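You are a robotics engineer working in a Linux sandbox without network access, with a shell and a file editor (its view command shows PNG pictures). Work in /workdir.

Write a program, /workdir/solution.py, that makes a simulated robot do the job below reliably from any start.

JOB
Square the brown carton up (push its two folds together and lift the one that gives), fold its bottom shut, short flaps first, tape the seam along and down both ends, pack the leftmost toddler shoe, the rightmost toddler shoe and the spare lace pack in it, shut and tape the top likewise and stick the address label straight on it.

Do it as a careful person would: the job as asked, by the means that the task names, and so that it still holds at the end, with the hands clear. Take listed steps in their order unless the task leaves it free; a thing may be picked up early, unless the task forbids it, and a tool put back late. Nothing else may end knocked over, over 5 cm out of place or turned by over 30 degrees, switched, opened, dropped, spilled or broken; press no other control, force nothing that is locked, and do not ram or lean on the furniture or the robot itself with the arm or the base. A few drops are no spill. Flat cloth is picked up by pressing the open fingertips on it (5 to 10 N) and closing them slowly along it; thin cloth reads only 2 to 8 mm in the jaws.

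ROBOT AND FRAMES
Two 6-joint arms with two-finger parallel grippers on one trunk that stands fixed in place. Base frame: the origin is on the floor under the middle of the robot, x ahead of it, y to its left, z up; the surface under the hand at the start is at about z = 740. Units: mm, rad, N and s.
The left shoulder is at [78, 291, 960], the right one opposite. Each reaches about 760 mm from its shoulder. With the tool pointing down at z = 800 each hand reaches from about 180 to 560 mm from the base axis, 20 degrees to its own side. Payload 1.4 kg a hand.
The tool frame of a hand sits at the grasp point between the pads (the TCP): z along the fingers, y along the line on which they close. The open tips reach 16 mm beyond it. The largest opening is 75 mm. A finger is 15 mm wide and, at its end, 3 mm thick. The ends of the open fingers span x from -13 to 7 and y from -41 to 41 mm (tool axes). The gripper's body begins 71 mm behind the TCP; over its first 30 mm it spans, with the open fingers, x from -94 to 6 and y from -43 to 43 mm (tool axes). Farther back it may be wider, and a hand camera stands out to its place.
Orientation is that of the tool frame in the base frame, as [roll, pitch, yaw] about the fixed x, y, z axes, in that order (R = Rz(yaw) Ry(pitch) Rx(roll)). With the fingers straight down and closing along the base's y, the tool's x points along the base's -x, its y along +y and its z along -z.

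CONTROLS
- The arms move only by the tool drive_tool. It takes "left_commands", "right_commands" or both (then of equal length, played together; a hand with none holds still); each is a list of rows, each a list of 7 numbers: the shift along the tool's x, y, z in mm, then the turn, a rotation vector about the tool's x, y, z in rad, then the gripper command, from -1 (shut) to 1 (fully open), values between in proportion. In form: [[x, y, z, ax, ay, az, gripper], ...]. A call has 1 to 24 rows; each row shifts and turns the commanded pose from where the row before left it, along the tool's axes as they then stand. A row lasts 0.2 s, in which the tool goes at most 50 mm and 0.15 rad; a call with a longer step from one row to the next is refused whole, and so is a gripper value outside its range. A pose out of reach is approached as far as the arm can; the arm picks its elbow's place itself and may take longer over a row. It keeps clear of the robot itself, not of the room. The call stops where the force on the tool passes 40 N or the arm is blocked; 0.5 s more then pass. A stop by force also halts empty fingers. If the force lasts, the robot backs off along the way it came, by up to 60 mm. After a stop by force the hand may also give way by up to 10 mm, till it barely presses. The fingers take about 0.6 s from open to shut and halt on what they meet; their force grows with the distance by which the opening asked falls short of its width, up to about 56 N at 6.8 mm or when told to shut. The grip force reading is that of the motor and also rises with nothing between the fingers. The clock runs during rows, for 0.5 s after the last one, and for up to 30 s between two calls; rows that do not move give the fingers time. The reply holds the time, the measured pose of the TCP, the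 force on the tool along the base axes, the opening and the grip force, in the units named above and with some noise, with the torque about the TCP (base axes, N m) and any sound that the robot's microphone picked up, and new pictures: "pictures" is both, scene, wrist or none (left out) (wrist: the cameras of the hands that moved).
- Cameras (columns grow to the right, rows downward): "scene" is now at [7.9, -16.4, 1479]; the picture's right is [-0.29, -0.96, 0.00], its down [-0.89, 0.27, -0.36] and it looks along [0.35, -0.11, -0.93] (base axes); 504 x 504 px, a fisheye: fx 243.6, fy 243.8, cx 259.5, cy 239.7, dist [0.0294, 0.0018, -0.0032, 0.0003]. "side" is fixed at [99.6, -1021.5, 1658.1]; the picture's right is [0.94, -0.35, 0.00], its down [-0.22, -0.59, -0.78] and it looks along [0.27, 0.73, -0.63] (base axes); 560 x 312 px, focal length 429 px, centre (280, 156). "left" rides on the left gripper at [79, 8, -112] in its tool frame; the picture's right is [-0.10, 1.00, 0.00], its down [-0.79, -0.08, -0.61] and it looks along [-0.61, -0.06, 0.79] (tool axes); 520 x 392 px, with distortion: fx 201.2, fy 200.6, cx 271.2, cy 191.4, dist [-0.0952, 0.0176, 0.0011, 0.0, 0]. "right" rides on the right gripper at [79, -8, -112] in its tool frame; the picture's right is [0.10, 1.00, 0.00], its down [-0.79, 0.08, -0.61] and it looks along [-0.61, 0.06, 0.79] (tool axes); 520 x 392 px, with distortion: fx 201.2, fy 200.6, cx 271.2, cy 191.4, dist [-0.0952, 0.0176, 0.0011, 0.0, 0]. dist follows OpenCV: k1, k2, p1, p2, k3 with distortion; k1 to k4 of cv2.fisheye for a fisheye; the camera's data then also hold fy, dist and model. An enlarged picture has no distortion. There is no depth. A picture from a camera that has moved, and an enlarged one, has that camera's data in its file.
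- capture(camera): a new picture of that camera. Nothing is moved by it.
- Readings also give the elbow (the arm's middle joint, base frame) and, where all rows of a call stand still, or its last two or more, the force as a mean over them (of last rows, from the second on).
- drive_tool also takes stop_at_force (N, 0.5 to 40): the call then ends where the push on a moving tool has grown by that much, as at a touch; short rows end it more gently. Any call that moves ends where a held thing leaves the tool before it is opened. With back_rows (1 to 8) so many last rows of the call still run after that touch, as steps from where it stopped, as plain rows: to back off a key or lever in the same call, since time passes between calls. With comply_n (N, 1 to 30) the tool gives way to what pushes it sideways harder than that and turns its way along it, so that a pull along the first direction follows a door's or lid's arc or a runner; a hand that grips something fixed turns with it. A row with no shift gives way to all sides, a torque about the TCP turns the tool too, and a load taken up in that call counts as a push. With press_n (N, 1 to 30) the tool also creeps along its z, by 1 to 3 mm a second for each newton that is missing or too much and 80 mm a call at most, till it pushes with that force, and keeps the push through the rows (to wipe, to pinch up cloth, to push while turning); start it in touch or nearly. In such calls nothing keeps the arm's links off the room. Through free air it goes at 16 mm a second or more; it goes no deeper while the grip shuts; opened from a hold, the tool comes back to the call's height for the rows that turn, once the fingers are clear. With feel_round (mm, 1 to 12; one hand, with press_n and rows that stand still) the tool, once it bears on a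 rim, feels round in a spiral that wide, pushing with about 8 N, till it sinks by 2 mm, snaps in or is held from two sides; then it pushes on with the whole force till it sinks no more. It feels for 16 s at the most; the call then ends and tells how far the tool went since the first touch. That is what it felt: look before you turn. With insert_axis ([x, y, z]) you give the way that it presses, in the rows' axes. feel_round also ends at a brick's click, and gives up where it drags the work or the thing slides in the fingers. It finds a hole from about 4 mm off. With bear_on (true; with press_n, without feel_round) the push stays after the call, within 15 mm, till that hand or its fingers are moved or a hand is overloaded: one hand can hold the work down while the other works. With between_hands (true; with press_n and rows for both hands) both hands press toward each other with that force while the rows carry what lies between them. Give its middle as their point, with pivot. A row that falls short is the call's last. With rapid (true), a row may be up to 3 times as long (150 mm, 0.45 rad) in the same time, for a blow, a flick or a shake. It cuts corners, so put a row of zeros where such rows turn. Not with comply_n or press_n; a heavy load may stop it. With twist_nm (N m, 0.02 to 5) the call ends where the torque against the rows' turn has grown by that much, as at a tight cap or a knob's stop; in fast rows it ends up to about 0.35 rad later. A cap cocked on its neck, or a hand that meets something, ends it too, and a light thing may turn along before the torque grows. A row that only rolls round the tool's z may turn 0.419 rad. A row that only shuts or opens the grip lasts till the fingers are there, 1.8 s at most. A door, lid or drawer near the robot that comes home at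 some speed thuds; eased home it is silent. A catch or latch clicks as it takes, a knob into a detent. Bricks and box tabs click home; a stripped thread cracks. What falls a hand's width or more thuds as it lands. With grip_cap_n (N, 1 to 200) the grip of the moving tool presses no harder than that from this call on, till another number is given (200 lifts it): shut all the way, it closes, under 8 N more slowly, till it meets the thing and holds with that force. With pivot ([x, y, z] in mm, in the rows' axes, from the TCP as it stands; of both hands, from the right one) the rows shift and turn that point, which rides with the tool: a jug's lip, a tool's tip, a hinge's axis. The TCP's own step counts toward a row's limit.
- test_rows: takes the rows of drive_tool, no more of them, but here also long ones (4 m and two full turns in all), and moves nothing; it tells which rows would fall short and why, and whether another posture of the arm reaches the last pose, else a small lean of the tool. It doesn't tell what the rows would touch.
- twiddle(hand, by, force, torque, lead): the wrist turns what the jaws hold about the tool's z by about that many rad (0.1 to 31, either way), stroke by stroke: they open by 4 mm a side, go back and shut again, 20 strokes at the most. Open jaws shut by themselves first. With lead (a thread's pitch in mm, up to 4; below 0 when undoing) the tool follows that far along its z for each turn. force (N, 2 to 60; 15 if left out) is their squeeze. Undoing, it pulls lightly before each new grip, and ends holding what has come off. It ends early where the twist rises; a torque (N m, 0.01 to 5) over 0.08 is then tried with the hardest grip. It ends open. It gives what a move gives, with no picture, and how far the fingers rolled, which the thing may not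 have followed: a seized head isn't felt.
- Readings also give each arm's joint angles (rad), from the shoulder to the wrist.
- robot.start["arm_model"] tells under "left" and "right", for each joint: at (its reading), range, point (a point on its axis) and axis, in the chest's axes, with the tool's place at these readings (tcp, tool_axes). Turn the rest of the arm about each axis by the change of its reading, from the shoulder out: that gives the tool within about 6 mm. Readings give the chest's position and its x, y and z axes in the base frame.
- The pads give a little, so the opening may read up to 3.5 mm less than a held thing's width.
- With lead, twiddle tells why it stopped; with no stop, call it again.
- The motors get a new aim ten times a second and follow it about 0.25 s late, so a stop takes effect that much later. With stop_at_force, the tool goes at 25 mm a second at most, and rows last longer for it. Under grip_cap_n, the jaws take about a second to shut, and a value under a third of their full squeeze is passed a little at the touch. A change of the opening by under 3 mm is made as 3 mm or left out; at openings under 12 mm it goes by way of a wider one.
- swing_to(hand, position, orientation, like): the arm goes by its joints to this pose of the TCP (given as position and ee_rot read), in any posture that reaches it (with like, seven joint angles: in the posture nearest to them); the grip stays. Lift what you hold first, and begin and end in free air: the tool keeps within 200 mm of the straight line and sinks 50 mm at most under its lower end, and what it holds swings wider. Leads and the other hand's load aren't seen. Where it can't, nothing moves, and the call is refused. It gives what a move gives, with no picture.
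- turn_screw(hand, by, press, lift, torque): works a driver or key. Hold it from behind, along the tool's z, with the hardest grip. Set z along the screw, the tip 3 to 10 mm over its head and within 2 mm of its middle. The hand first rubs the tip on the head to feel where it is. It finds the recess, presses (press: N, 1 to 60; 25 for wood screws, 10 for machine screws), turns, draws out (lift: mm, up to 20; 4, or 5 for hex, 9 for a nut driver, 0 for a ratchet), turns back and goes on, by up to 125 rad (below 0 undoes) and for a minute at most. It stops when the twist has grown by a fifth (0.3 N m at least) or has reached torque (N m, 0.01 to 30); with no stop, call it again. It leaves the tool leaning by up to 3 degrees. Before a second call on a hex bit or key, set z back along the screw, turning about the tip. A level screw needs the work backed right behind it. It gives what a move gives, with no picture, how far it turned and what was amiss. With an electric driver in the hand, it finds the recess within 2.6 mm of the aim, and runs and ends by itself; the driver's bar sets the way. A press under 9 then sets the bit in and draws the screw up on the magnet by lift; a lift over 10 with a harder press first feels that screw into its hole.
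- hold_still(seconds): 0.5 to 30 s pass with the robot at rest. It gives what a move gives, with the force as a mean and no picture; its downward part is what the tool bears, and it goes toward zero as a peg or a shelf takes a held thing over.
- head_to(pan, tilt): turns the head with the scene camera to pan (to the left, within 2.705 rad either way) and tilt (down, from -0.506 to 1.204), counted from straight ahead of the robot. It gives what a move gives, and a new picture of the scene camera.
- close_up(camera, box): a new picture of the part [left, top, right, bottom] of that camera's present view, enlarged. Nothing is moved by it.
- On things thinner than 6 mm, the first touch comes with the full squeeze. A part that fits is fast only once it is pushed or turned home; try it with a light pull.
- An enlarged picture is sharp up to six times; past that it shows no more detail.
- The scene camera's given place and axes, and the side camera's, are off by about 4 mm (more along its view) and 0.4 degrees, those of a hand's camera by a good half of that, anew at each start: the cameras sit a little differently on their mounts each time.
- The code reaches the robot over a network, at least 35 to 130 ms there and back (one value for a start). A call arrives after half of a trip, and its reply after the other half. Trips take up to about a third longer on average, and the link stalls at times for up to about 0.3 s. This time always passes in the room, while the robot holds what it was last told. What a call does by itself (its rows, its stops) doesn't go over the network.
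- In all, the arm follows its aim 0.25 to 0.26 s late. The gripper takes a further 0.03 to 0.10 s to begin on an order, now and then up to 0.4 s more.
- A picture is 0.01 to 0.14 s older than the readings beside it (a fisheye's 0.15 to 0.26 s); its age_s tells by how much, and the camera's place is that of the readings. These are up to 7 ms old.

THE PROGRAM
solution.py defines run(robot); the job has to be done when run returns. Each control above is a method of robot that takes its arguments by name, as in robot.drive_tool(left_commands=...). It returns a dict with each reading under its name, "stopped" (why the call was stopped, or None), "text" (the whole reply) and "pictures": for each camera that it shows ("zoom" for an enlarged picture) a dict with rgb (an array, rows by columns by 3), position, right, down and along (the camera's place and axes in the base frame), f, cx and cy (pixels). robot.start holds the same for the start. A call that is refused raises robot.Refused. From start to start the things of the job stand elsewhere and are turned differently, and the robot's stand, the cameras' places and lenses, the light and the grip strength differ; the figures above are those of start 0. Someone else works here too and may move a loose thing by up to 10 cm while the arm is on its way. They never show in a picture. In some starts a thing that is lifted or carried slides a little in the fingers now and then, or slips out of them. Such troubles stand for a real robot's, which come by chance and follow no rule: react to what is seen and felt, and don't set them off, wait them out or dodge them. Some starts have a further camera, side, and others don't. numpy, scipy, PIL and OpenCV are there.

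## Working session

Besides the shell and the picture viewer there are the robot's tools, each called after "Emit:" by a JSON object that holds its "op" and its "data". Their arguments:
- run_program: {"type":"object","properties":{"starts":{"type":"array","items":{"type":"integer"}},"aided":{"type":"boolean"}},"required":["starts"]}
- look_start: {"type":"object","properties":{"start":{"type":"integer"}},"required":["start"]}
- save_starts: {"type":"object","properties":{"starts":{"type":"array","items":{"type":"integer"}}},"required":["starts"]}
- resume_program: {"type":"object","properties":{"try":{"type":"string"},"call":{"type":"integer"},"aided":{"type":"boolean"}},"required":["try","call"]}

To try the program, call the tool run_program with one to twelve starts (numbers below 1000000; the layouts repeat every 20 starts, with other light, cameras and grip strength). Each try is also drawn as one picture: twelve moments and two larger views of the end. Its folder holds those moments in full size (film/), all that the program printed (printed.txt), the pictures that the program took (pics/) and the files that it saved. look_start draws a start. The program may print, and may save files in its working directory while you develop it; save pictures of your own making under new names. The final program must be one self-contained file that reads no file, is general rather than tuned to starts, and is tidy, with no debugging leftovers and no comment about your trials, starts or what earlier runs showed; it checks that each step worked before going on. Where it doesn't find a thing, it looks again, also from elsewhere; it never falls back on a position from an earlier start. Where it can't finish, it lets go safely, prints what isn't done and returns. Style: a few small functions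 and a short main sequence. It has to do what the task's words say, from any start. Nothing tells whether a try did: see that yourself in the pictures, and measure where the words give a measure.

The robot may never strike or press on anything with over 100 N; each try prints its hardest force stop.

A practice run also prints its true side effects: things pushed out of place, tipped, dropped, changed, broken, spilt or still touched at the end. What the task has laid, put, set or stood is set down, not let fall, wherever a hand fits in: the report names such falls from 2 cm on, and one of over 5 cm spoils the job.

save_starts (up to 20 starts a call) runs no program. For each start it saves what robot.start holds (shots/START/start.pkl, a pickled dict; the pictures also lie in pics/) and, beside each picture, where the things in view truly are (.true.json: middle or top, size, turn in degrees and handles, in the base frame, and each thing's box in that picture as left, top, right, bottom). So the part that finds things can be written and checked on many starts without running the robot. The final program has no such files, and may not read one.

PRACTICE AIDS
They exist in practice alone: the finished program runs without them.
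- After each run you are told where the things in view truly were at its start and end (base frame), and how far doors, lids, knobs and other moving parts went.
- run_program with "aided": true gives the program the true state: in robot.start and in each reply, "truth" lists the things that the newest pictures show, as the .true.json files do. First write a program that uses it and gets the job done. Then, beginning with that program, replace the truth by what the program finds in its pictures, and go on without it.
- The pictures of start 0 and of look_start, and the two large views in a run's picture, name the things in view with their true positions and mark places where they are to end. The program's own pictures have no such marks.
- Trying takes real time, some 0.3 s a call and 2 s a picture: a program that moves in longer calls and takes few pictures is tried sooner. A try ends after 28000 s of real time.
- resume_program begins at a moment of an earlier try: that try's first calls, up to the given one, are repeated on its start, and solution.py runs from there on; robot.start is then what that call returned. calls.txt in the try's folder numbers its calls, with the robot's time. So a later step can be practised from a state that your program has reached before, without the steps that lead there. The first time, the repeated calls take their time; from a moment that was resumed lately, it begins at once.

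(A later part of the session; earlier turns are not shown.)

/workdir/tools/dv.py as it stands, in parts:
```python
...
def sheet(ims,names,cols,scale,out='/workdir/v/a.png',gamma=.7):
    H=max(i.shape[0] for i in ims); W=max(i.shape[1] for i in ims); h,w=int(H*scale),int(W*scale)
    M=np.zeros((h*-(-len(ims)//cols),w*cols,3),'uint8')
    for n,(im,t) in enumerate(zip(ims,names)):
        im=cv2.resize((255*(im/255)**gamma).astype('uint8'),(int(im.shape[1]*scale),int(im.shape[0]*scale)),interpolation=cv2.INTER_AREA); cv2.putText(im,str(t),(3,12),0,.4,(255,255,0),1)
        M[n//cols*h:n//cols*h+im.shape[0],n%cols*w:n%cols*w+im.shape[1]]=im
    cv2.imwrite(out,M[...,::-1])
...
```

View /workdir/runs/112_start267/film.png

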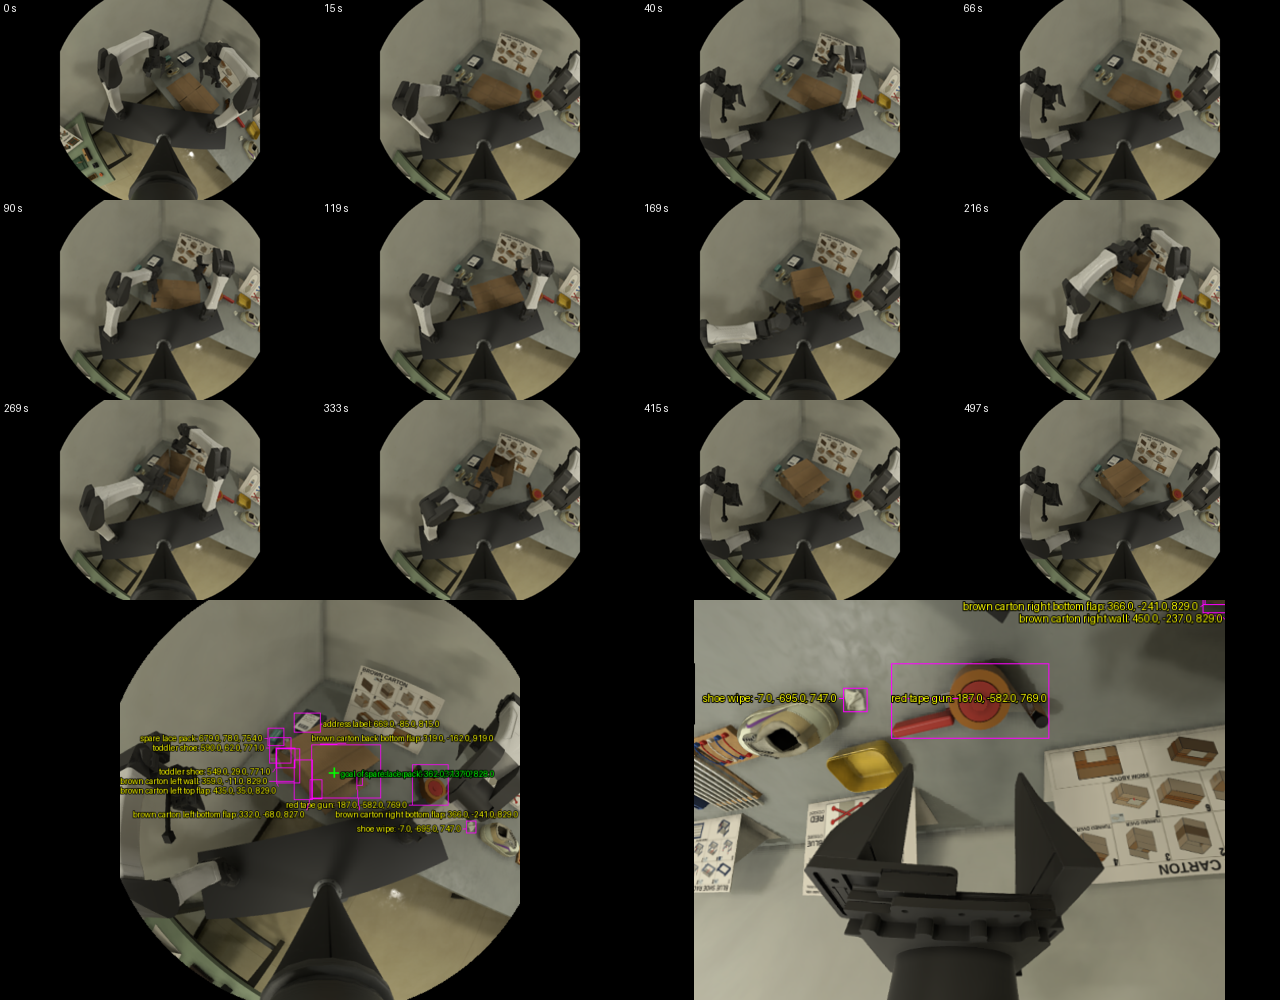

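```bash
cd /workdir && cat sol/d_box.py
```

```text
# ---------------------------------------------------------------- turning the carton
# A carton's frame is at the middle of its walls, with x along the seam toward the right hand.

OPEN, AJAR, SHUT = (0, 0, 0, 0), (90, 90, 45, 45), (90, 90, 90, 90)       # the upper flaps' angles
STATIONS = [(430, -180, -48), (445, -140, -45), (410, -210, -51), (455, -105, -41), (390, -235, -55),
            (375, -255, -58), (415, -150, -48), (425, -85, -44)]      # where both arms reach all round the carton, best first
LOW_STATIONS = [(460, -190, -56), (425, -200, -64), (400, -240, -66), (495, -115, -52), (400, -165, -72),
                (365, -265, -72), (520, -100, -41)]   # where a level hand at the top flaps clears the robot


def station(eyes, z, spots=STATIONS):
    """Where the carton has room to be folded and taped."""
    def room(spot):
        lane = patch(-200, 240 if z == ON_BOTTOM else 215, -40, 40)
        return min(eyes.room(spot.at(patch(-124, 124, -89, 89))) - 25, eyes.room(spot.at(lane)), 25)
    return max((Frame(x, y, z, deg) for x, y, deg in spots), key=room)


def packing_spot(eyes):
    def room(spot):
        corners = spot.at(patch(-124, 124, -89, 89))
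        return min(eyes.room(corners), corners[:, 0].min() - 140, eyes.support(corners) + 65, 65)
    return max((station(eyes, ON_FLAPS).moved(-70, -aside, ON_BOTTOM - ON_FLAPS) for aside in (0, 15, 30, 45, 60)), key=room)


def turn_on_end(arms, eyes):
    """Lift the carton between two finger pads near its upper left edge, so that it swings a quarter turn."""
    box, spot = eyes.carton(SHUT), station(eyes, ON_END).moved(22, -5, 0)
    start, end = box.moved(-98, 0, 20), spot.moved(20, 0, 96)
    turns = {"left": spin(Y, -60) @ tool(slant(-Y, 54), -X), "right": tool(slant(Y, 52), -X)}

    def axle(part, height=None, push=7.5, gap=0):
        frame = start.toward(end, part)
        up = TABLE + height - frame.origin[2] if height else 0
        return {hand: frame.goal(vec(0, k * (88 + gap), up), turns[hand], 75, push * vec(0, -k, 0.08), vec(-3, 37.5 * k, 16))
                for hand, k in SIDE.items()}
    arms.travel(axle(0, 280, 0, 40))
    arms.settle(axle(0, None, 0, 20))
    arms.move(axle(0, None, 0), axle(0), speed=6, wait=2)
    spy("turn")
    arms.move(axle(0.2, 205), axle(0.3, 245), axle(0.5, 284), speed=8, wait=6)
    spy("turn")
    arms.move(axle(0.6, 258), axle(1), speed=6, wait=2)
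    spy("turn")
    arms.move(axle(1, None, 0), axle(1, None, 0, 10), axle(1, 245, 0, 25), speed=8)
    arms.move(axle(1, 290, 0, 40))
    rest_hands(arms)
    eyes.box = spot
    eyes.carton(OPEN)
    if eyes.tape_on(patch(-120, -60, -8, 8, 124)) > 0.7:
        eyes.box = station(eyes, ON_FLAPS)
        raise Trouble("the carton hasn't swung round")


def turn_on_bottom(arms, eyes):
    """Take the carton by its uppermost flap, turn its opening up and set it down where it is to be packed."""
    box, spot = eyes.carton(), packing_spot(eyes)
    if box.origin[2] == ON_BOTTOM:
        return

    def hold(frame, tipped, up, back=0, jaw=0):
        tip, turn = spin(Y, tipped - 90), tool(slant(Y, 48), -Y)
        height = TABLE + TOP * sin(tipped) + 124 * cos(tipped) + up
        return {"right": Frame(*frame.origin[:2], height, frame.deg).goal(
            tip @ (on_flap(X, 0, 64, off=1.75)[0] - turn[:, 2] * back), tip @ turn, jaw, NIL, NIL)}
    arms.travel(hold(box, 0, 90, 85, 66))
    arms.settle(hold(box, 0, 0, 65, 66))
    arms.move(hold(box, 0, 0, 0, 66), speed=8, trim=3)
    if not 1.2 < arms.grip("right", 0) < 9:
        raise Trouble("the right hand missed the flap")
    spy("turn")
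    arms.right.load = NIL, 0.7
    arms.move(*[hold(box.toward(spot, tipped / 90), tipped, 14) for tipped in range(0, 91, 15)], speed=14)
    arms.right.load = NIL, 0
    arms.move(hold(spot, 90, -4), speed=6, wait=1)
    spy("turn")
    arms.grip("right", 50)
    arms.move(hold(spot, 90, 70, jaw=50), speed=15)
    eyes.box = spot
    rest_hands(arms)
    eyes.carton()


def stand_up(arms, eyes):
    """Take the lying carton by its upper bottom flap, turn its bottom up and stand it on its station."""
    tube, spot = eyes.carton(), station(eyes, ON_FLAPS)
    if tube.origin[2] == ON_FLAPS:
        return

    def hold(frame, tipped, flare, up, back=0, jaw=0):
        tip, inward = spin(X, -tipped), vec(0, cos(flare), -sin(flare))
        fingers = inward * cos(54) + X * sin(54)
        height = TABLE + 136 * sin(tipped) + 88 * cos(tipped) + up
        return {"left": Frame(*frame.origin[:2], height, frame.deg).goal(
            tip @ (vec(-48, -113, 86) - fingers * back), tip @ tool(fingers, inward), jaw, NIL, NIL)}
    arms.travel(hold(tube, 0, 35, 55, 70, 62))
    arms.settle(hold(tube, 0, 35, -18, 70, 62))
    arms.move(hold(tube, 0, 35, 2, -3, 62), speed=8, trim=3)
    arms.move(hold(tube, 0, 35, 14), speed=8, wait=3)
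    if not 1.2 < arms.left.opening < 9:
        raise Trouble("the left hand missed the flap")
    arms.left.load = NIL, 1.1
    clear = tube.moved(0, 25, 0)
    arms.move(*[hold(clear, tipped, 8, 22) for tipped in (18, 30)], speed=15)
    arms.move(*[hold(clear.toward(spot, part), tipped, 8, 22)
                for tipped, part in ((45, 0), (60, 0.1), (75, 0.3), (90, 0.6), (90, 1))], speed=15)
    arms.left.load = NIL, 0
    arms.move(hold(spot, 90, 6, -6), speed=6, wait=1)
    arms.grip("left", 62)
    arms.move(hold(spot, 90, 6, 100, jaw=62), speed=15)
    eyes.box = spot
    rest_hands(arms)
    eyes.carton()


# ---------------------------------------------------------------- flaps

TO_SQUARE, PAST_SQUARE = [-24, 0, 16, 35, 55, 75, 90], [108, 126, 144, 158]


def aslant(along, across, camera):
    """A tool that points down, by so many degrees along the seam and across it."""
    return tool(vec(sin(along) / cos(along), sin(across) / cos(across), -1), heading(camera))


def creasing(deg):
    return np.interp(deg, [0, 14, 160], [0, 4.6, 6])


# A folder tells for each angle of a short flap: the hand, the flap's side, the tool's axes, the place along
# the flap and the force.

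def left_folder(deg):
    return "left", -X, aslant(np.interp(deg, [0, 90, 130, 158], [42, 40, 28, 15]), 0, 180), 0, creasing(deg)


def right_folder(deg):
    knots = [5, -12, -20, -8], [28, 24, 22, 12], [-75, -62, -52, -55]
    return "right", X, aslant(*[np.interp(deg, [0, 90, 130, 158], k) for k in knots]), 0, creasing(deg)


def keeper(deg):
    return "right", X, aslant(4, 0, -147), -42, max(0, deg - 45) / 10


def folding(arms, box, folders, deg, push=1, up=0):
    """A hand that folds nothing holds the carton where it is, against the other's push."""
    step = {}
    for hand, side, turn, along, force in (folder(deg) for folder in folders):
        point, normal = on_flap(side, deg, 66, along, 6.5)
        step[hand] = box.goal(point + up * Z, turn, 0, -normal * push * force)
        against = -(step[hand].push + push * arms[hand].trim) * [1, 1, 0]
    return {hand: step.get(hand) or arms[hand].goal._replace(push=against) for hand in SIDE}


def fold(arms, box, folders, stops):
    arms.travel(folding(arms, box, folders, stops[0] - 4, 0, 60))
    arms.settle(folding(arms, box, folders, stops[0], 0), within=4)
    for last, deg in zip(stops, stops[1:]):
        arms.move(*[folding(arms, box, folders, d) for d in ((last + deg) / 2, deg)], speed=10, trim=6, wait=8 * (deg > 155))
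        for _ in range(3):
            if deg < 60 and max(np.linalg.norm(arms[hand].miss()) for hand in SIDE) > 7:
                arms.move(folding(arms, box, folders, deg), speed=10, trim=6)
        log("fold", deg, *[(h[0], (arms[h].miss() @ box.turn).round(), ((arms[h].goal.push + arms[h].trim) @ box.turn).round(1)) for h in SIDE])
    spy("box")


def let_spring(arms, box, folders, deg):
    steps = [folding(arms, box, folders, d, 0) for d in range(deg - 20, 20, -20)]
    arms.move(*steps, folding(arms, box, folders, 30, 0, 55), speed=15)


def wall_stop(box, gap=0, up=0):
    """The left hand's open fingertips against the left wall."""
    return {"left": box.goal(vec(-127 - gap, 0, 25 + up), aslant(42, 0, 180), 66)}


def pinch(box, up=-6, jaw=None, push=NIL):
    """The right hand at the right flap."""
    turn = tool(slant(Y, 35), -Y)
    return {"right": box.goal(on_flap(X, 0, 72, off=1.75)[0] - turn[:, 2] * up, turn, jaw, push, NIL)}


def lead(arms, box, spot):
    """Take the open carton by its right flap and slide it to a spot."""
    arms.travel(pinch(box, 80, 60))
    arms.settle(pinch(box, 50))
    arms.move(pinch(box), speed=12, wait=1, trim=3)
    if not 1.2 < arms.grip("right", 0) < 9:
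        raise Trouble("the right hand missed the flap")
    arms.move(*[pinch(box.toward(spot, part)) for part in np.linspace(0.2, 1, 5)], speed=10, wait=1)


def let_go_of_flap(arms, box):
    arms.grip("right", 50)
    arms.move(pinch(box, 70), speed=15)


def wedge_square(arms, box, spot):
    """With the right flap held, draw the walls square and fold the left flap in, where it keeps them so."""
    def wedge(frame, deg, force, up=0):
        point, normal = on_flap(-X, deg, 70, -25, 3.5)
        return {"left": frame.goal(point + up * Z, tool(slant(X, 24), Y), 40, -normal * force, vec(-3, -20, 16)),
                **pinch(spot, push=normal * force * [1, 1, 0])}
    arms.travel(wedge(box, -15, 0, 70))
    arms.settle({"left": wedge(box, -15, 0, 35)["left"]})
    arms.move(wedge(box, -15, 0), wedge(box, 0, 0), wedge(box, 10, 2), wedge(spot, 14, 2), wedge(spot, 30, 3),
              wedge(spot, 52, 4), speed=8)
    arms.move(wedge(spot, 30, 0), wedge(spot, 10, 0), wedge(spot, 10, 0, 50), speed=15)


def fold_left_flap(arms, eyes):
    spot = station(eyes, eyes.box.origin[2])
    lead(arms, eyes.carton(), spot)
    eyes.box = spot
    if spot.origin[2] == ON_FLAPS:
        wedge_square(arms, eyes.carton(), spot)
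    box = eyes.carton()
    fold(arms, box, [left_folder], TO_SQUARE + PAST_SQUARE)
    let_spring(arms, box, [left_folder], 158)
    let_go_of_flap(arms, box)


def fold_right_flap(arms, eyes):
    box = eyes.carton((90, 0, 0, 0))
    arms.travel(wall_stop(box, 35, 135))
    arms.settle(wall_stop(box, 25))
    arms.move(wall_stop(box), speed=8)
    fold(arms, box, [right_folder], TO_SQUARE + [96])
    let_spring(arms, box, [right_folder], 96)
    arms.move(wall_stop(box, 30), wall_stop(box, 35, 135))
    if box.origin[2] == ON_FLAPS:
        fold(arms, box, [left_folder, right_folder], [35, 65, 90] + PAST_SQUARE)
        let_spring(arms, box, [left_folder, right_folder], 158)
    rest_hands(arms)
    eyes.flaps = (90, 70, 0, 0)


def flap_end(box, side, deg, back=0, jaw=None, press=0):
    """The level left hand at the left end of a long flap."""
    point, hinge = (on_flap(side, deg, out, 0, 1.75)[0] for out in (67, 0))
    turn = tool(X + 0.18 * unit(hinge - point) - 0.1 * Z * (box.origin[2] < 850), hinge - point)
    return {"left": box.goal(point - 104 * X - back * turn[:, 2], turn, jaw, -press * Z, NIL)}


def steer(arms, eyes, side, deg, spots):
    """Take a long flap by its end and slide the carton to its station. Tell where that is by the hand's readings."""
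    held, spot = eyes.carton(), station(eyes, eyes.box.origin[2], spots)
    arms.travel(flap_end(held.moved(0, 0, 45), side, deg, 70, 56))
    arms.settle(flap_end(held, side, deg, 55))
    arms.move(flap_end(held, side, deg), speed=10, wait=1, trim=3)
    if not 1.2 < arms.grip("left", 0) < 9:
        raise Trouble("the left hand missed the flap")
    for _ in range(3):
        box, last = eyes.carton(), held
        if box.apart(spot) < 12:
            break
        held = Frame(*spot.at(box.local(held.origin)), held.deg + spot.deg - box.deg)
        arms.move(*[flap_end(last.toward(held, part), side, deg) for part in (0.3, 0.7, 1)], speed=10, wait=1)
    return held


def let_go_of_end(arms, held, side, deg):
    arms.grip("left", 36)
    arms.move(flap_end(held, side, deg, 55), flap_end(held.moved(0, 0, 45), side, deg, 70), speed=15)


def roll_flap(arms, eyes, side, keep=False):
    """The light carton would tip under a push, so the hand turns the flap while it bears down.
    With keep, the right flap is held down meanwhile: over the goods it can't be bent far enough to stay so."""
    start = max(0, eyes.carton().flaps[2 if side[1] > 0 else 3]) if eyes.failures else 0
    held = steer(arms, eyes, side, start, LOW_STATIONS if eyes.box.origin[2] == ON_BOTTOM else STATIONS)
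    if keep:
        fold(arms, eyes.box, [keeper], TO_SQUARE[3:] + [97])
    arms.move(*[flap_end(held, side, deg, press=6) for deg in np.linspace(start, 89, 7)], speed=8, wait=12)
    spy("box")
    log("roll", arms.left.miss() @ held.turn, arms.left.opening)
    if keep:
        arms.shift(right=130 * Z)
    arms.move(flap_end(held, side, 65, press=4), flap_end(held, side, 46), speed=10)
    let_go_of_end(arms, held, side, 46)
    rest_hands(arms)
    eyes.flaps = AJAR if side[1] < 0 else (90, 90, 45, 0)


def straddle(box, up, press=0):
    """The left hand's open fingertips on both long flaps."""
    return {"left": box.goal(vec(-65, 0, TOP + up), tool(slant(X, 28 + up / 8), -X), 72, -press * Z, vec(4, 0, 16))}


def hold_shut(arms, eyes):
    box = eyes.carton()
    arms.move(straddle(box, 95), speed=40)
    arms.settle(straddle(box, 76))
    box = eyes.carton_from("left")
    arms.settle(straddle(box, 68))
    for up, press in ((45, 2), (30, 8), (12, 14), (0, 18), (0, 20)):
        arms.move(straddle(box, up, press), speed=6, trim=5)
    if eyes.carton(SHUT).flaps[2:].min() < 58 or abs(arms.left.miss()[2]) > 15:
        raise Trouble("the long flaps aren't held shut")


def spy(tag):
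    pass


def log(*words):
    print(*words, file=open("log.txt", "a"))
```

```bash
cd /workdir && cat sol/a_base.py
```

```text
"""Set up, tape, pack, shut and label a carton with two arms. Units: mm, N, degrees (joints in rad)."""
import re
from collections import namedtuple
from contextlib import suppress

import cv2
import numpy as np
from scipy.ndimage import correlate
from scipy.optimize import least_squares, minimize
from scipy.spatial.transform import Rotation

TABLE = 740.0
X, Y, Z = np.eye(3)
NIL = np.zeros(3)
TIP = np.array([-3.0, 0.0, 13.0])    # middle of the shut fingertips, tool axes

# The tool's point `at` is to be at `point` and push with `push` there; jaw is the opening (None: as it is).
Goal = namedtuple("Goal", "point turn jaw push at", defaults=(None, NIL, TIP))


class Trouble(Exception):
    """A step did not work."""


# ---------------------------------------------------------------- geometry

def vec(*values):
    return np.array(values, float)


def unit(v):
    return v / np.linalg.norm(v)


def sin(deg):
    return np.sin(np.radians(deg))


def cos(deg):
    return np.cos(np.radians(deg))


def heading(deg):
    return vec(cos(deg), sin(deg), 0)


def bearing(v):
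    return np.degrees(np.arctan2(v[1], v[0]))


def wrap(deg, period=360):
    return (deg + period / 2) % period - period / 2


def spin(axis, deg):
    """Matrix of a turn about a unit axis."""
    k = np.array([[0, -axis[2], axis[1]], [axis[2], 0, -axis[0]], [-axis[1], axis[0], 0]])
    return np.eye(3) + sin(deg) * k + (1 - cos(deg)) * k @ k


def turn_between(one, other):
    return Rotation.from_matrix(one.T @ other).as_rotvec()


def tool(fingers, camera):
    """Tool axes from the way that the fingers point and the side that the camera is on."""
    z = unit(fingers)
    x = unit(camera - z * (camera @ z))
    return np.c_[x, np.cross(z, x), z]


def slant(toward, deg):
    """Straight down, swung by deg toward a level direction."""
    return toward * sin(deg) - Z * cos(deg)


class Frame:
    """An upright frame: its origin and the heading of its x axis."""

    def __init__(self, x, y, z, deg):
        self.origin, self.deg, self.turn = vec(x, y, z), deg, spin(Z, deg)

    def at(self, points):
        return self.origin + np.asarray(points) @ self.turn.T

    def local(self, points):
        return (points - self.origin) @ self.turn

    def moved(self, *by):
        return Frame(*self.at(by), self.deg)

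    def turned(self, deg):
        return Frame(*self.origin, self.deg + deg)

    def toward(self, other, part):
        return Frame(*self.origin + (other.origin - self.origin) * part, self.deg + (other.deg - self.deg) * part)

    def apart(self, other):
        """About how far the corners of a carton go from one frame to the other."""
        return np.hypot(*(other.origin - self.origin)[:2]) + 2.5 * abs(other.deg - self.deg)

    def goal(self, point, turn, jaw=None, push=NIL, at=TIP):
        return Goal(self.at(point), self.turn @ turn, jaw, self.turn @ push, at)


def grid(*axes):
    return np.stack(np.meshgrid(*axes, indexing="ij"), -1).reshape(-1, len(axes)).astype(float)


def patch(x0, x1, y0, y1, z=0):
    """Points all over a level rectangle."""
    return grid(np.linspace(x0, x1, 2 + int(x1 - x0) // 25), np.linspace(y0, y1, 2 + int(y1 - y0) // 25), [z])


# ---------------------------------------------------------------- arms

SIDE = {"left": 1, "right": -1}
SHOULDER = {"left": vec(60, 300, 960), "right": vec(60, -300, 960)}
UPPER_ARM, FOREARM, FOREARM_BEND, WRIST = 264.0, np.hypot(245, 60), np.arctan2(60, 245), 74.0
WRIST_TO_TCP = vec(44, 0, 166.3)
HAND_CORNERS = np.r_[[vec(79, 0, -114)], grid([-90, 2], [-39, 39], [-86])]     # the camera and the gripper's body
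GUARDED = np.r_[grid([-80, -2], [-47, 47], [-64]), grid([-29, 1], [-39, 39], [-37])]     # what the robot keeps off itself
PLATE_CORNER = vec(165, 430, 860)
WALLS = []        # frames of the walls that have been seen; the room lies to the right of their x axes
HANGING = np.diag([-1.0, 1.0, -1.0])
LOW = vec(-2.58, -1.53, 0.40, -1.53, 0.04, -2.05)
HIGH = vec(3.01, 2.05, 3.05, 1.53, 3.10, 2.05)
STIFFNESS = vec(80, 80, 80, 10, 10, 10)               # N m / rad
FRICTION = vec(5, 10, 9, 7, 7, 6) / 1000              # how far a moving joint trails its command
FLAWLESS = np.zeros(11)       # an arm's flaws: what its joint readings are off by, and the shift and tilt of its foot


def foot(hand, flaws):
    """Where an arm's first joint is, and how it is tilted."""
    return SHOULDER[hand] + flaws[6:9], spin(X, flaws[9]) @ spin(Y, flaws[10])


def forward(hand, q, flaws=FLAWLESS):
    """TCP, tool axes, and a point and the direction of each joint's axis."""
    k, d, (base, tilt) = SIDE[hand], np.degrees(q) + flaws[:6], foot(hand, flaws)
    swivel = tilt @ spin(Z, -k * d[0])
    shoulder = base + swivel @ (20 * X)
    elbow = shoulder + swivel @ spin(Y, d[1]) @ (UPPER_ARM * Z)
    knuckle = elbow + swivel @ spin(Y, d[1] + d[2] - 90) @ vec(245, 0, 60)
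    pitched = swivel @ spin(Y, d[1] + d[2] + d[3] - 180)
    wrist = knuckle - pitched @ (WRIST * Z)
    yawed = pitched @ spin(X, k * (d[4] - 90))
    turn = yawed @ spin(Z, k * d[5]) @ HANGING
    points = np.array([base, shoulder, elbow, knuckle, wrist, wrist])
    axes = np.array([-k * tilt[:, 2], swivel[:, 1], swivel[:, 1], swivel[:, 1], k * pitched[:, 0], k * yawed[:, 2]])
    return wrist + turn @ WRIST_TO_TCP, turn, points, axes


def inverse(hand, tcp, turn, flaws=FLAWLESS):
    """Joint angles for a pose, whatever their ranges; too far out, the elbow comes out straight."""
    base, tilt = foot(hand, flaws)
    k, wrist = SIDE[hand], (tcp - turn @ WRIST_TO_TCP - base) @ tilt
    swivel = bearing(wrist)
    m = spin(Z, -swivel) @ tilt.T @ turn @ HANGING
    pitch = np.arctan2(m[0, 2], m[2, 2])
    out, up = np.hypot(*wrist[:2]) - 20 + WRIST * np.sin(pitch), wrist[2] + WRIST * np.cos(pitch)
    span = np.clip(np.hypot(out, up), 20, UPPER_ARM + FOREARM - 1e-3)
    lift = np.arctan2(out, up) - np.arccos((UPPER_ARM**2 + span**2 - FOREARM**2) / (2 * UPPER_ARM * span))
    elbow = np.pi + FOREARM_BEND - np.arccos((UPPER_ARM**2 + FOREARM**2 - span**2) / (2 * UPPER_ARM * FOREARM))
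    return vec(-k * np.radians(swivel), lift, elbow, wrap(pitch - lift - elbow + np.pi, 2 * np.pi),
               np.pi / 2 - k * np.arcsin(np.clip(m[1, 2], -1, 1)), k * np.arctan2(m[1, 0], m[1, 1])) - np.radians(flaws[:6])


def arm_balls(tcp, turn, points, axes):
    """Middles and radii of balls round the elbow, the wrist, its motor and the hand."""
    motor = points[4] + np.cross(axes[3], points[3] - points[4]) * 0.95
    return np.r_[points[2:5], [motor], tcp + HAND_CORNERS @ turn.T], vec(80, 55, 52, 48, 33, 17, 17, 17, 17)


def outside(beyond):
    """How far points are from a block, by how far they are beyond its faces."""
    return np.linalg.norm(beyond.clip(0), axis=1) + beyond.max(1).clip(None, 0)


def overlaps(hand, q, flaws):
    """By how much an arm comes too near to the head's mast, the plate that it stands on, and the walls."""
    arm, (read, turn, joints, _) = forward(hand, q, flaws), forward(hand, q)
    links = np.r_[np.linspace(*joints[2:4], 5), joints[4:5], np.linspace(*arm[2][2:4], 5), arm[2][4:5]]
    balls, radii = arm_balls(*arm)
    gaps = outside(abs(np.r_[balls, read + GUARDED @ turn.T]) - PLATE_CORNER) - np.r_[radii, [21] * len(GUARDED)]
    return vec(101 - np.hypot(links[:, 0] + 35, links[:, 1]).min(), -gaps.min(),
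               *[(wall.local(balls)[:, 1] + radii).max() for wall in WALLS]).clip(0)


def posture(hand, goal, flaws=FLAWLESS):
    """Joint angles for a goal; near a limit the tool leans about its point as little as needed."""
    q, low, high = inverse(hand, goal.point - goal.turn @ goal.at, goal.turn, flaws), LOW + 0.06, HIGH - 0.06
    if (q > low).all() and (q < high).all() and not overlaps(hand, q, flaws).any():
        return q

    def miss(q):
        tcp, turn = forward(hand, q, flaws)[:2]
        return np.r_[tcp + turn @ goal.at - goal.point, 15 * turn_between(goal.turn, turn), overlaps(hand, q, flaws) / 3]
    fit = least_squares(miss, np.clip(q, low + 0.05, high - 0.05), bounds=(low, high), xtol=1e-5)
    if np.linalg.norm(fit.fun[:3]) > 8:
        raise Trouble(f"the {hand} hand can't reach {goal.point.round()}")
    return fit.x


def lean(hand, goal):
    """By how many degrees the tool has to lean to get to a goal."""
    try:
        return np.degrees(np.linalg.norm(turn_between(goal.turn, forward(hand, posture(hand, goal))[1])))
    except Trouble:
        return 180


def jacobian(hand, q, at):
    """Metres that the tool's point `at` moves for each rad of each joint."""
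    tcp, turn, points, axes = forward(hand, q)
    return np.cross(axes, tcp + turn @ at - points).T / 1000


class Arm:
    """What one soft arm has been told, and what it takes to make it land or push where it should."""

    def __init__(self, hand, reading):
        self.hand, self.flaws = hand, FLAWLESS
        self.read(reading)
        self.jaw = np.clip(self.opening, 0, 75)
        self.load = (NIL, 0.0)        # where a held thing's weight acts (tool axes), and how much
        self.source = None            # the goal at which it was taken
        self.restart()

    def read(self, reply):
        turn = Rotation.from_euler("xyz", reply[self.hand + "_ee_rot"]).as_matrix()
        self.angles = inverse(self.hand, vec(*reply[self.hand + "_position"]), turn)
        self.tcp, self.turn = forward(self.hand, self.angles, self.flaws)[:2]
        self.opening, self.joints = reply[self.hand + "_grip_width"], reply[self.hand + "_joint angles"]

    def restart(self):
        self.goal = Goal(self.place(), self.turn)
        self.wish = self.told = self.angles
        self.rub, self.trim = np.zeros(6), NIL

    def place(self, at=TIP):
        return self.tcp + self.turn @ at

    def miss(self):
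        return self.goal.point - self.place(self.goal.at)

    def aim(self, goal):
        """Joint command for a goal: its posture, plus what the push, the load and the friction take."""
        q = posture(self.hand, goal, self.flaws)
        torque = jacobian(self.hand, q, goal.at).T @ (goal.push + self.trim)
        torque += jacobian(self.hand, q, self.load[0]).T @ (Z * self.load[1])
        wish = q + torque / STIFFNESS
        self.rub = np.clip(self.rub + (wish - self.wish) / 0.006, -1, 1)
        self.goal, self.wish, self.jaw = goal, wish, self.jaw if goal.jaw is None else goal.jaw
        return np.clip(wish + self.rub * FRICTION, LOW + 0.01, HIGH - 0.01)

    def line_to(self, goal, count):
        """Goals on the straight way to a goal, turned as the joints would have it."""
        start, end = posture(self.hand, self.goal, self.flaws), posture(self.hand, goal, self.flaws)
        tcp, turn = forward(self.hand, start, self.flaws)[:2]
        return [goal._replace(point=point, turn=forward(self.hand, q, self.flaws)[1]) for point, q in
                zip(np.linspace(tcp + turn @ goal.at, goal.point, count + 1), np.linspace(start, end, count + 1))][1:-1] + [goal]

    def rows_to(self, q, count):
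        poses = [forward(self.hand, self.told + (q - self.told) * i / count)[:2] for i in range(count + 1)]
        return [[*(r0.T @ (p1 - p0)), *turn_between(r0, r1), self.jaw / 37.5 - 1]
                for (p0, r0), (p1, r1) in zip(poses, poses[1:])]

    def stiffness(self):
        """The force for each mm that the goal's point is held off it."""
        j = jacobian(self.hand, self.angles, self.goal.at)
        return np.linalg.inv(j / STIFFNESS @ j.T) / 1000

    def strain(self):
        """The force that the arm spends on top of the goal's push."""
        return self.trim + self.stiffness() @ self.miss()

    def learn(self, most):
        trim = 0.25 * self.trim + 0.75 * self.strain()
        self.trim = trim * min(1, most / (np.linalg.norm(trim) + 1e-9))


class Arms:
    def __init__(self, robot):
        self.robot = robot
        self.left, self.right = Arm("left", robot.start), Arm("right", robot.start)
        self.heard, self.astray = "", set(SIDE)

    def __getitem__(self, hand):
        return getattr(self, hand)

    def call(self, name, **arguments):
        try:
            reply = getattr(self.robot, name)(**arguments)
        except self.robot.Refused as refusal:
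            raise Trouble(f"{name} was refused: {refusal}")
        if "left_position" in reply:
            self.left.read(reply)
            self.right.read(reply)
        return reply

    def drive(self, rows, **options):
        """A row that falls short ends its call; if it is by little, the other rows are sent again."""
        self.heard, done, short = "", 0, 0
        while done < len(next(iter(rows.values()))):
            commands = {f"{hand}_commands": np.array(r[done:done + 24]).tolist() for hand, r in rows.items()}
            reply = self.call("drive_tool", pictures="none", **commands, **options)
            self.heard += reply["text"].partition("heard:")[2]
            last = re.search(r"\(row (\d+):.*?short by ([\d.]+) mm", reply["text"])
            done, short = (done + int(last[1]), short + 3 + float(last[2])) if last else (done + 24, short)
            if reply["stopped"] or last:
                self.astray |= rows.keys()
            if reply["stopped"] or short > 32:
                for hand in rows:
                    self[hand].restart()
                raise Trouble(reply["stopped"] or "an arm fell short")

    def regain(self, hands):
        """Rows count from the last command, so where that isn't known exactly it is given anew."""
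        for hand in sorted(self.astray.intersection(hands)):
            tcp, turn = forward(hand, self[hand].told)[:2]
            with suppress(Trouble):
                self.call("swing_to", hand=hand, position=tcp.tolist(), like=list(self[hand].joints),
                          orientation=Rotation.from_matrix(turn).as_euler("xyz").tolist())
                self.astray.remove(hand)

    def move(self, *steps, speed=30, wait=0, trim=0):
        """Go through steps, each {hand: Goal}, at speed mm a row. With trim, what was missed at the end
        is made up for in the following moves, by so many newtons at most."""
        hands = [hand for hand in SIDE if any(hand in step for step in steps)]
        rows = {hand: [] for hand in hands}
        for hand in hands if not trim else ():
            self[hand].trim = NIL
        for step in steps:
            aims = {h: self[h].aim(step[h]) if h in step else self[h].told for h in hands}
            count = 1
            while True:
                part = np.array([self[h].rows_to(aims[h], count) for h in hands])
                over = max(np.linalg.norm(part[..., :3], axis=2).max() / speed,
                           np.linalg.norm(part[..., 3:6], axis=2).max() / min(0.145, 0.03 + speed / 250))
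                if over <= 1:
                    break
                count = max(count + 1, int(count * over))
            for hand, more in zip(hands, part):
                rows[hand] += more.tolist()
                self[hand].told = aims[hand]
        for hand in hands:
            rows[hand] += [[0] * 6 + rows[hand][-1][6:]] * wait
        self.drive(rows)
        for hand in hands if trim else ():
            self[hand].learn(trim)

    def travel(self, step, speed=45):
        """Go a long way in free air."""
        lines = {hand: self[hand].line_to(goal, 7) for hand, goal in step.items()}
        self.move(*[dict(zip(lines, goals)) for goals in zip(*lines.values())], speed=speed)
        self.regain(step)

    def settle(self, step, speed=20, within=2.5):
        """Go to a step in free air and correct the landing."""
        for hand in step:
            self[hand].trim = NIL
        for _ in range(3):
            self.move(step, speed=speed, trim=4)
            miss = max(np.linalg.norm(self[hand].miss()) for hand in step)
            if miss < within:
                break
        log("settle", *[self[hand].miss().round() for hand in step if miss > 8])
        if miss > 22:
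            raise Trouble("something is in the way of a hand")

    def shift(self, speed=20, **by):
        """Shift hands from their last goals, and stop pushing."""
        self.move({h: self[h].goal._replace(point=self[h].goal.point + d, push=NIL) for h, d in by.items()},
                  speed=speed)

    def grip(self, hand, jaw, most=200):
        """Open or shut the jaws where the hand is, and tell the opening."""
        self[hand].jaw = jaw
        self.drive({hand: [[0] * 6 + [jaw / 37.5 - 1]] * 3}, grip_cap_n=most)
        return self[hand].opening
```

```bash
cd /workdir && sed -n 165,215p runs/112_start267/calls.txt | cut -c1-110; ls runs/112_start267/pics | grep png | tr '\n' ' '; ls runs/112_start267/film; cat tools/dv.py
```

```text
165 294.5 s drive_tool
166 295.8 s drive_tool
167 297.4 s drive_tool
168 300.4 s drive_tool
169 305.1 s drive_tool
170 309.9 s drive_tool
171 310.0 s close_up
172 313.6 s drive_tool
173 314.8 s drive_tool
174 315.5 s drive_tool
175 316.4 s drive_tool
176 318.6 s drive_tool
177 320.1 s drive_tool
178 320.2 s close_up
179 322.2 s drive_tool
180 322.4 s close_up
181 328.0 s drive_tool
182 333.4 s drive_tool
183 334.7 s drive_tool
184 338.1 s drive_tool
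185 339.4 s drive_tool
186 341.6 s drive_tool
187 345.4 s drive_tool
188 345.4 s close_up
189 349.1 s drive_tool
190 350.3 s drive_tool
191 351.1 s drive_tool
192 351.8 s drive_tool
193 354.1 s drive_tool
194 355.6 s drive_tool
195 357.6 s drive_tool
196 359.3 s drive_tool
197 360.9 s drive_tool
198 364.2 s drive_tool
199 366.2 s drive_tool
200 367.6 s drive_tool
201 369.4 s drive_tool
202 371.4 s drive_tool
203 371.4 s close_up
204 371.7 s close_up
205 375.4 s drive_tool
206 376.5 s drive_tool
207 377.3 s drive_tool
208 379.4 s drive_tool
209 381.0 s drive_tool
210 382.9 s drive_tool
211 384.3 s drive_tool
212 385.9 s drive_tool
213 389.4 s drive_tool
214 391.4 s drive_tool
215 392.7 s drive_tool
000_left.png 000_right.png 000_scene.png 000_side.png 001_scene.png 002_scene.png 006_zoom.png 007_zoom.png 009_zoom.png 010_zoom.png 011_zoom.png 013_right.png 014_zoom.png 015_zoom.png 016_zoom.png 017_zoom.png 020_left.png 022_left.png 025_left.png 027_left.png 030_left.png 032_left.png 035_left.png 037_zoom.png 038_zoom.png 041_right.png 043_right.png 046_right.png 048_right.png 052_right.png 054_right.png 057_right.png 059_zoom.png 061_zoom.png 072_zoom.png 084_zoom.png 110_zoom.png 111_zoom.png 127_zoom.png 128_zoom.png 135_zoom.png 142_zoom.png 171_zoom.png 204_zoom.png 212_zoom.png 214_zoom.png 223_zoom.png 240_zoom.png 241_zoom.png 256_zoom.png 257_zoom.png 273_zoom.png 274_zoom.png 289_zoom.png 290_zoom.png 305_zoom.png 306_zoom.png 00_0s.png
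01_15s.png
02_40s.png
03_66s.png
04_90s.png
05_119s.png
06_169s.png
07_216s.png
08_269s.png
09_333s.png
10_415s.png
11_497s.png
# dv.py cols scale globs...  -> v/a.png of data pickles
import sys,glob,pickle,cv2,numpy as np
def sheet(ims,names,cols,scale,out='/workdir/v/a.png',gamma=.7):
    H=max(i.shape[0] for i in ims); W=max(i.shape[1] for i in ims); h,w=int(H*scale),int(W*scale)
    M=np.zeros((h*-(-len(ims)//cols),w*cols,3),'uint8')
    for n,(im,t) in enumerate(zip(ims,names)):
        im=cv2.resize((255*(im/255)**gamma).astype('uint8'),(int(im.shape[1]*scale),int(im.shape[0]*scale)),interpolation=cv2.INTER_AREA); cv2.putText(im,str(t),(3,12),0,.4,(255,255,0),1)
        M[n//cols*h:n//cols*h+im.shape[0],n%cols*w:n%cols*w+im.shape[1]]=im
    cv2.imwrite(out,M[...,::-1])
if __name__=='__main__':
    fs=[f for g in sys.argv[3:] for f in sorted(glob.glob('/workdir/runs/'+g))]
    sheet([pickle.load(open(f,'rb'))['pic']['rgb'] for f in fs],[f[14:-4].replace('start','').replace('d_','') for f in fs],int(sys.argv[1]),float(sys.argv[2]))
```

```bash
cd /workdir && cat > tools/pn.py <<'E'
# pn.py cols scale globs... -> v/a.png of png files under runs/
import sys,glob,cv2
from dv import sheet
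fs=[f for g in sys.argv[3:] for f in sorted(glob.glob('/workdir/runs/'+g))]
sheet([cv2.imread(f)[...,::-1] for f in fs],[f[14:-4].replace('start','').replace('pics/','') for f in fs],int(sys.argv[1]),float(sys.argv[2]))
E
python tools/pn.py 3 .8 '112_start267/pics/2[012]*_zoom.png' '112_start267/film/09*' '112_start267/pics/240_zoom.png'
```

```text
(no output)
```

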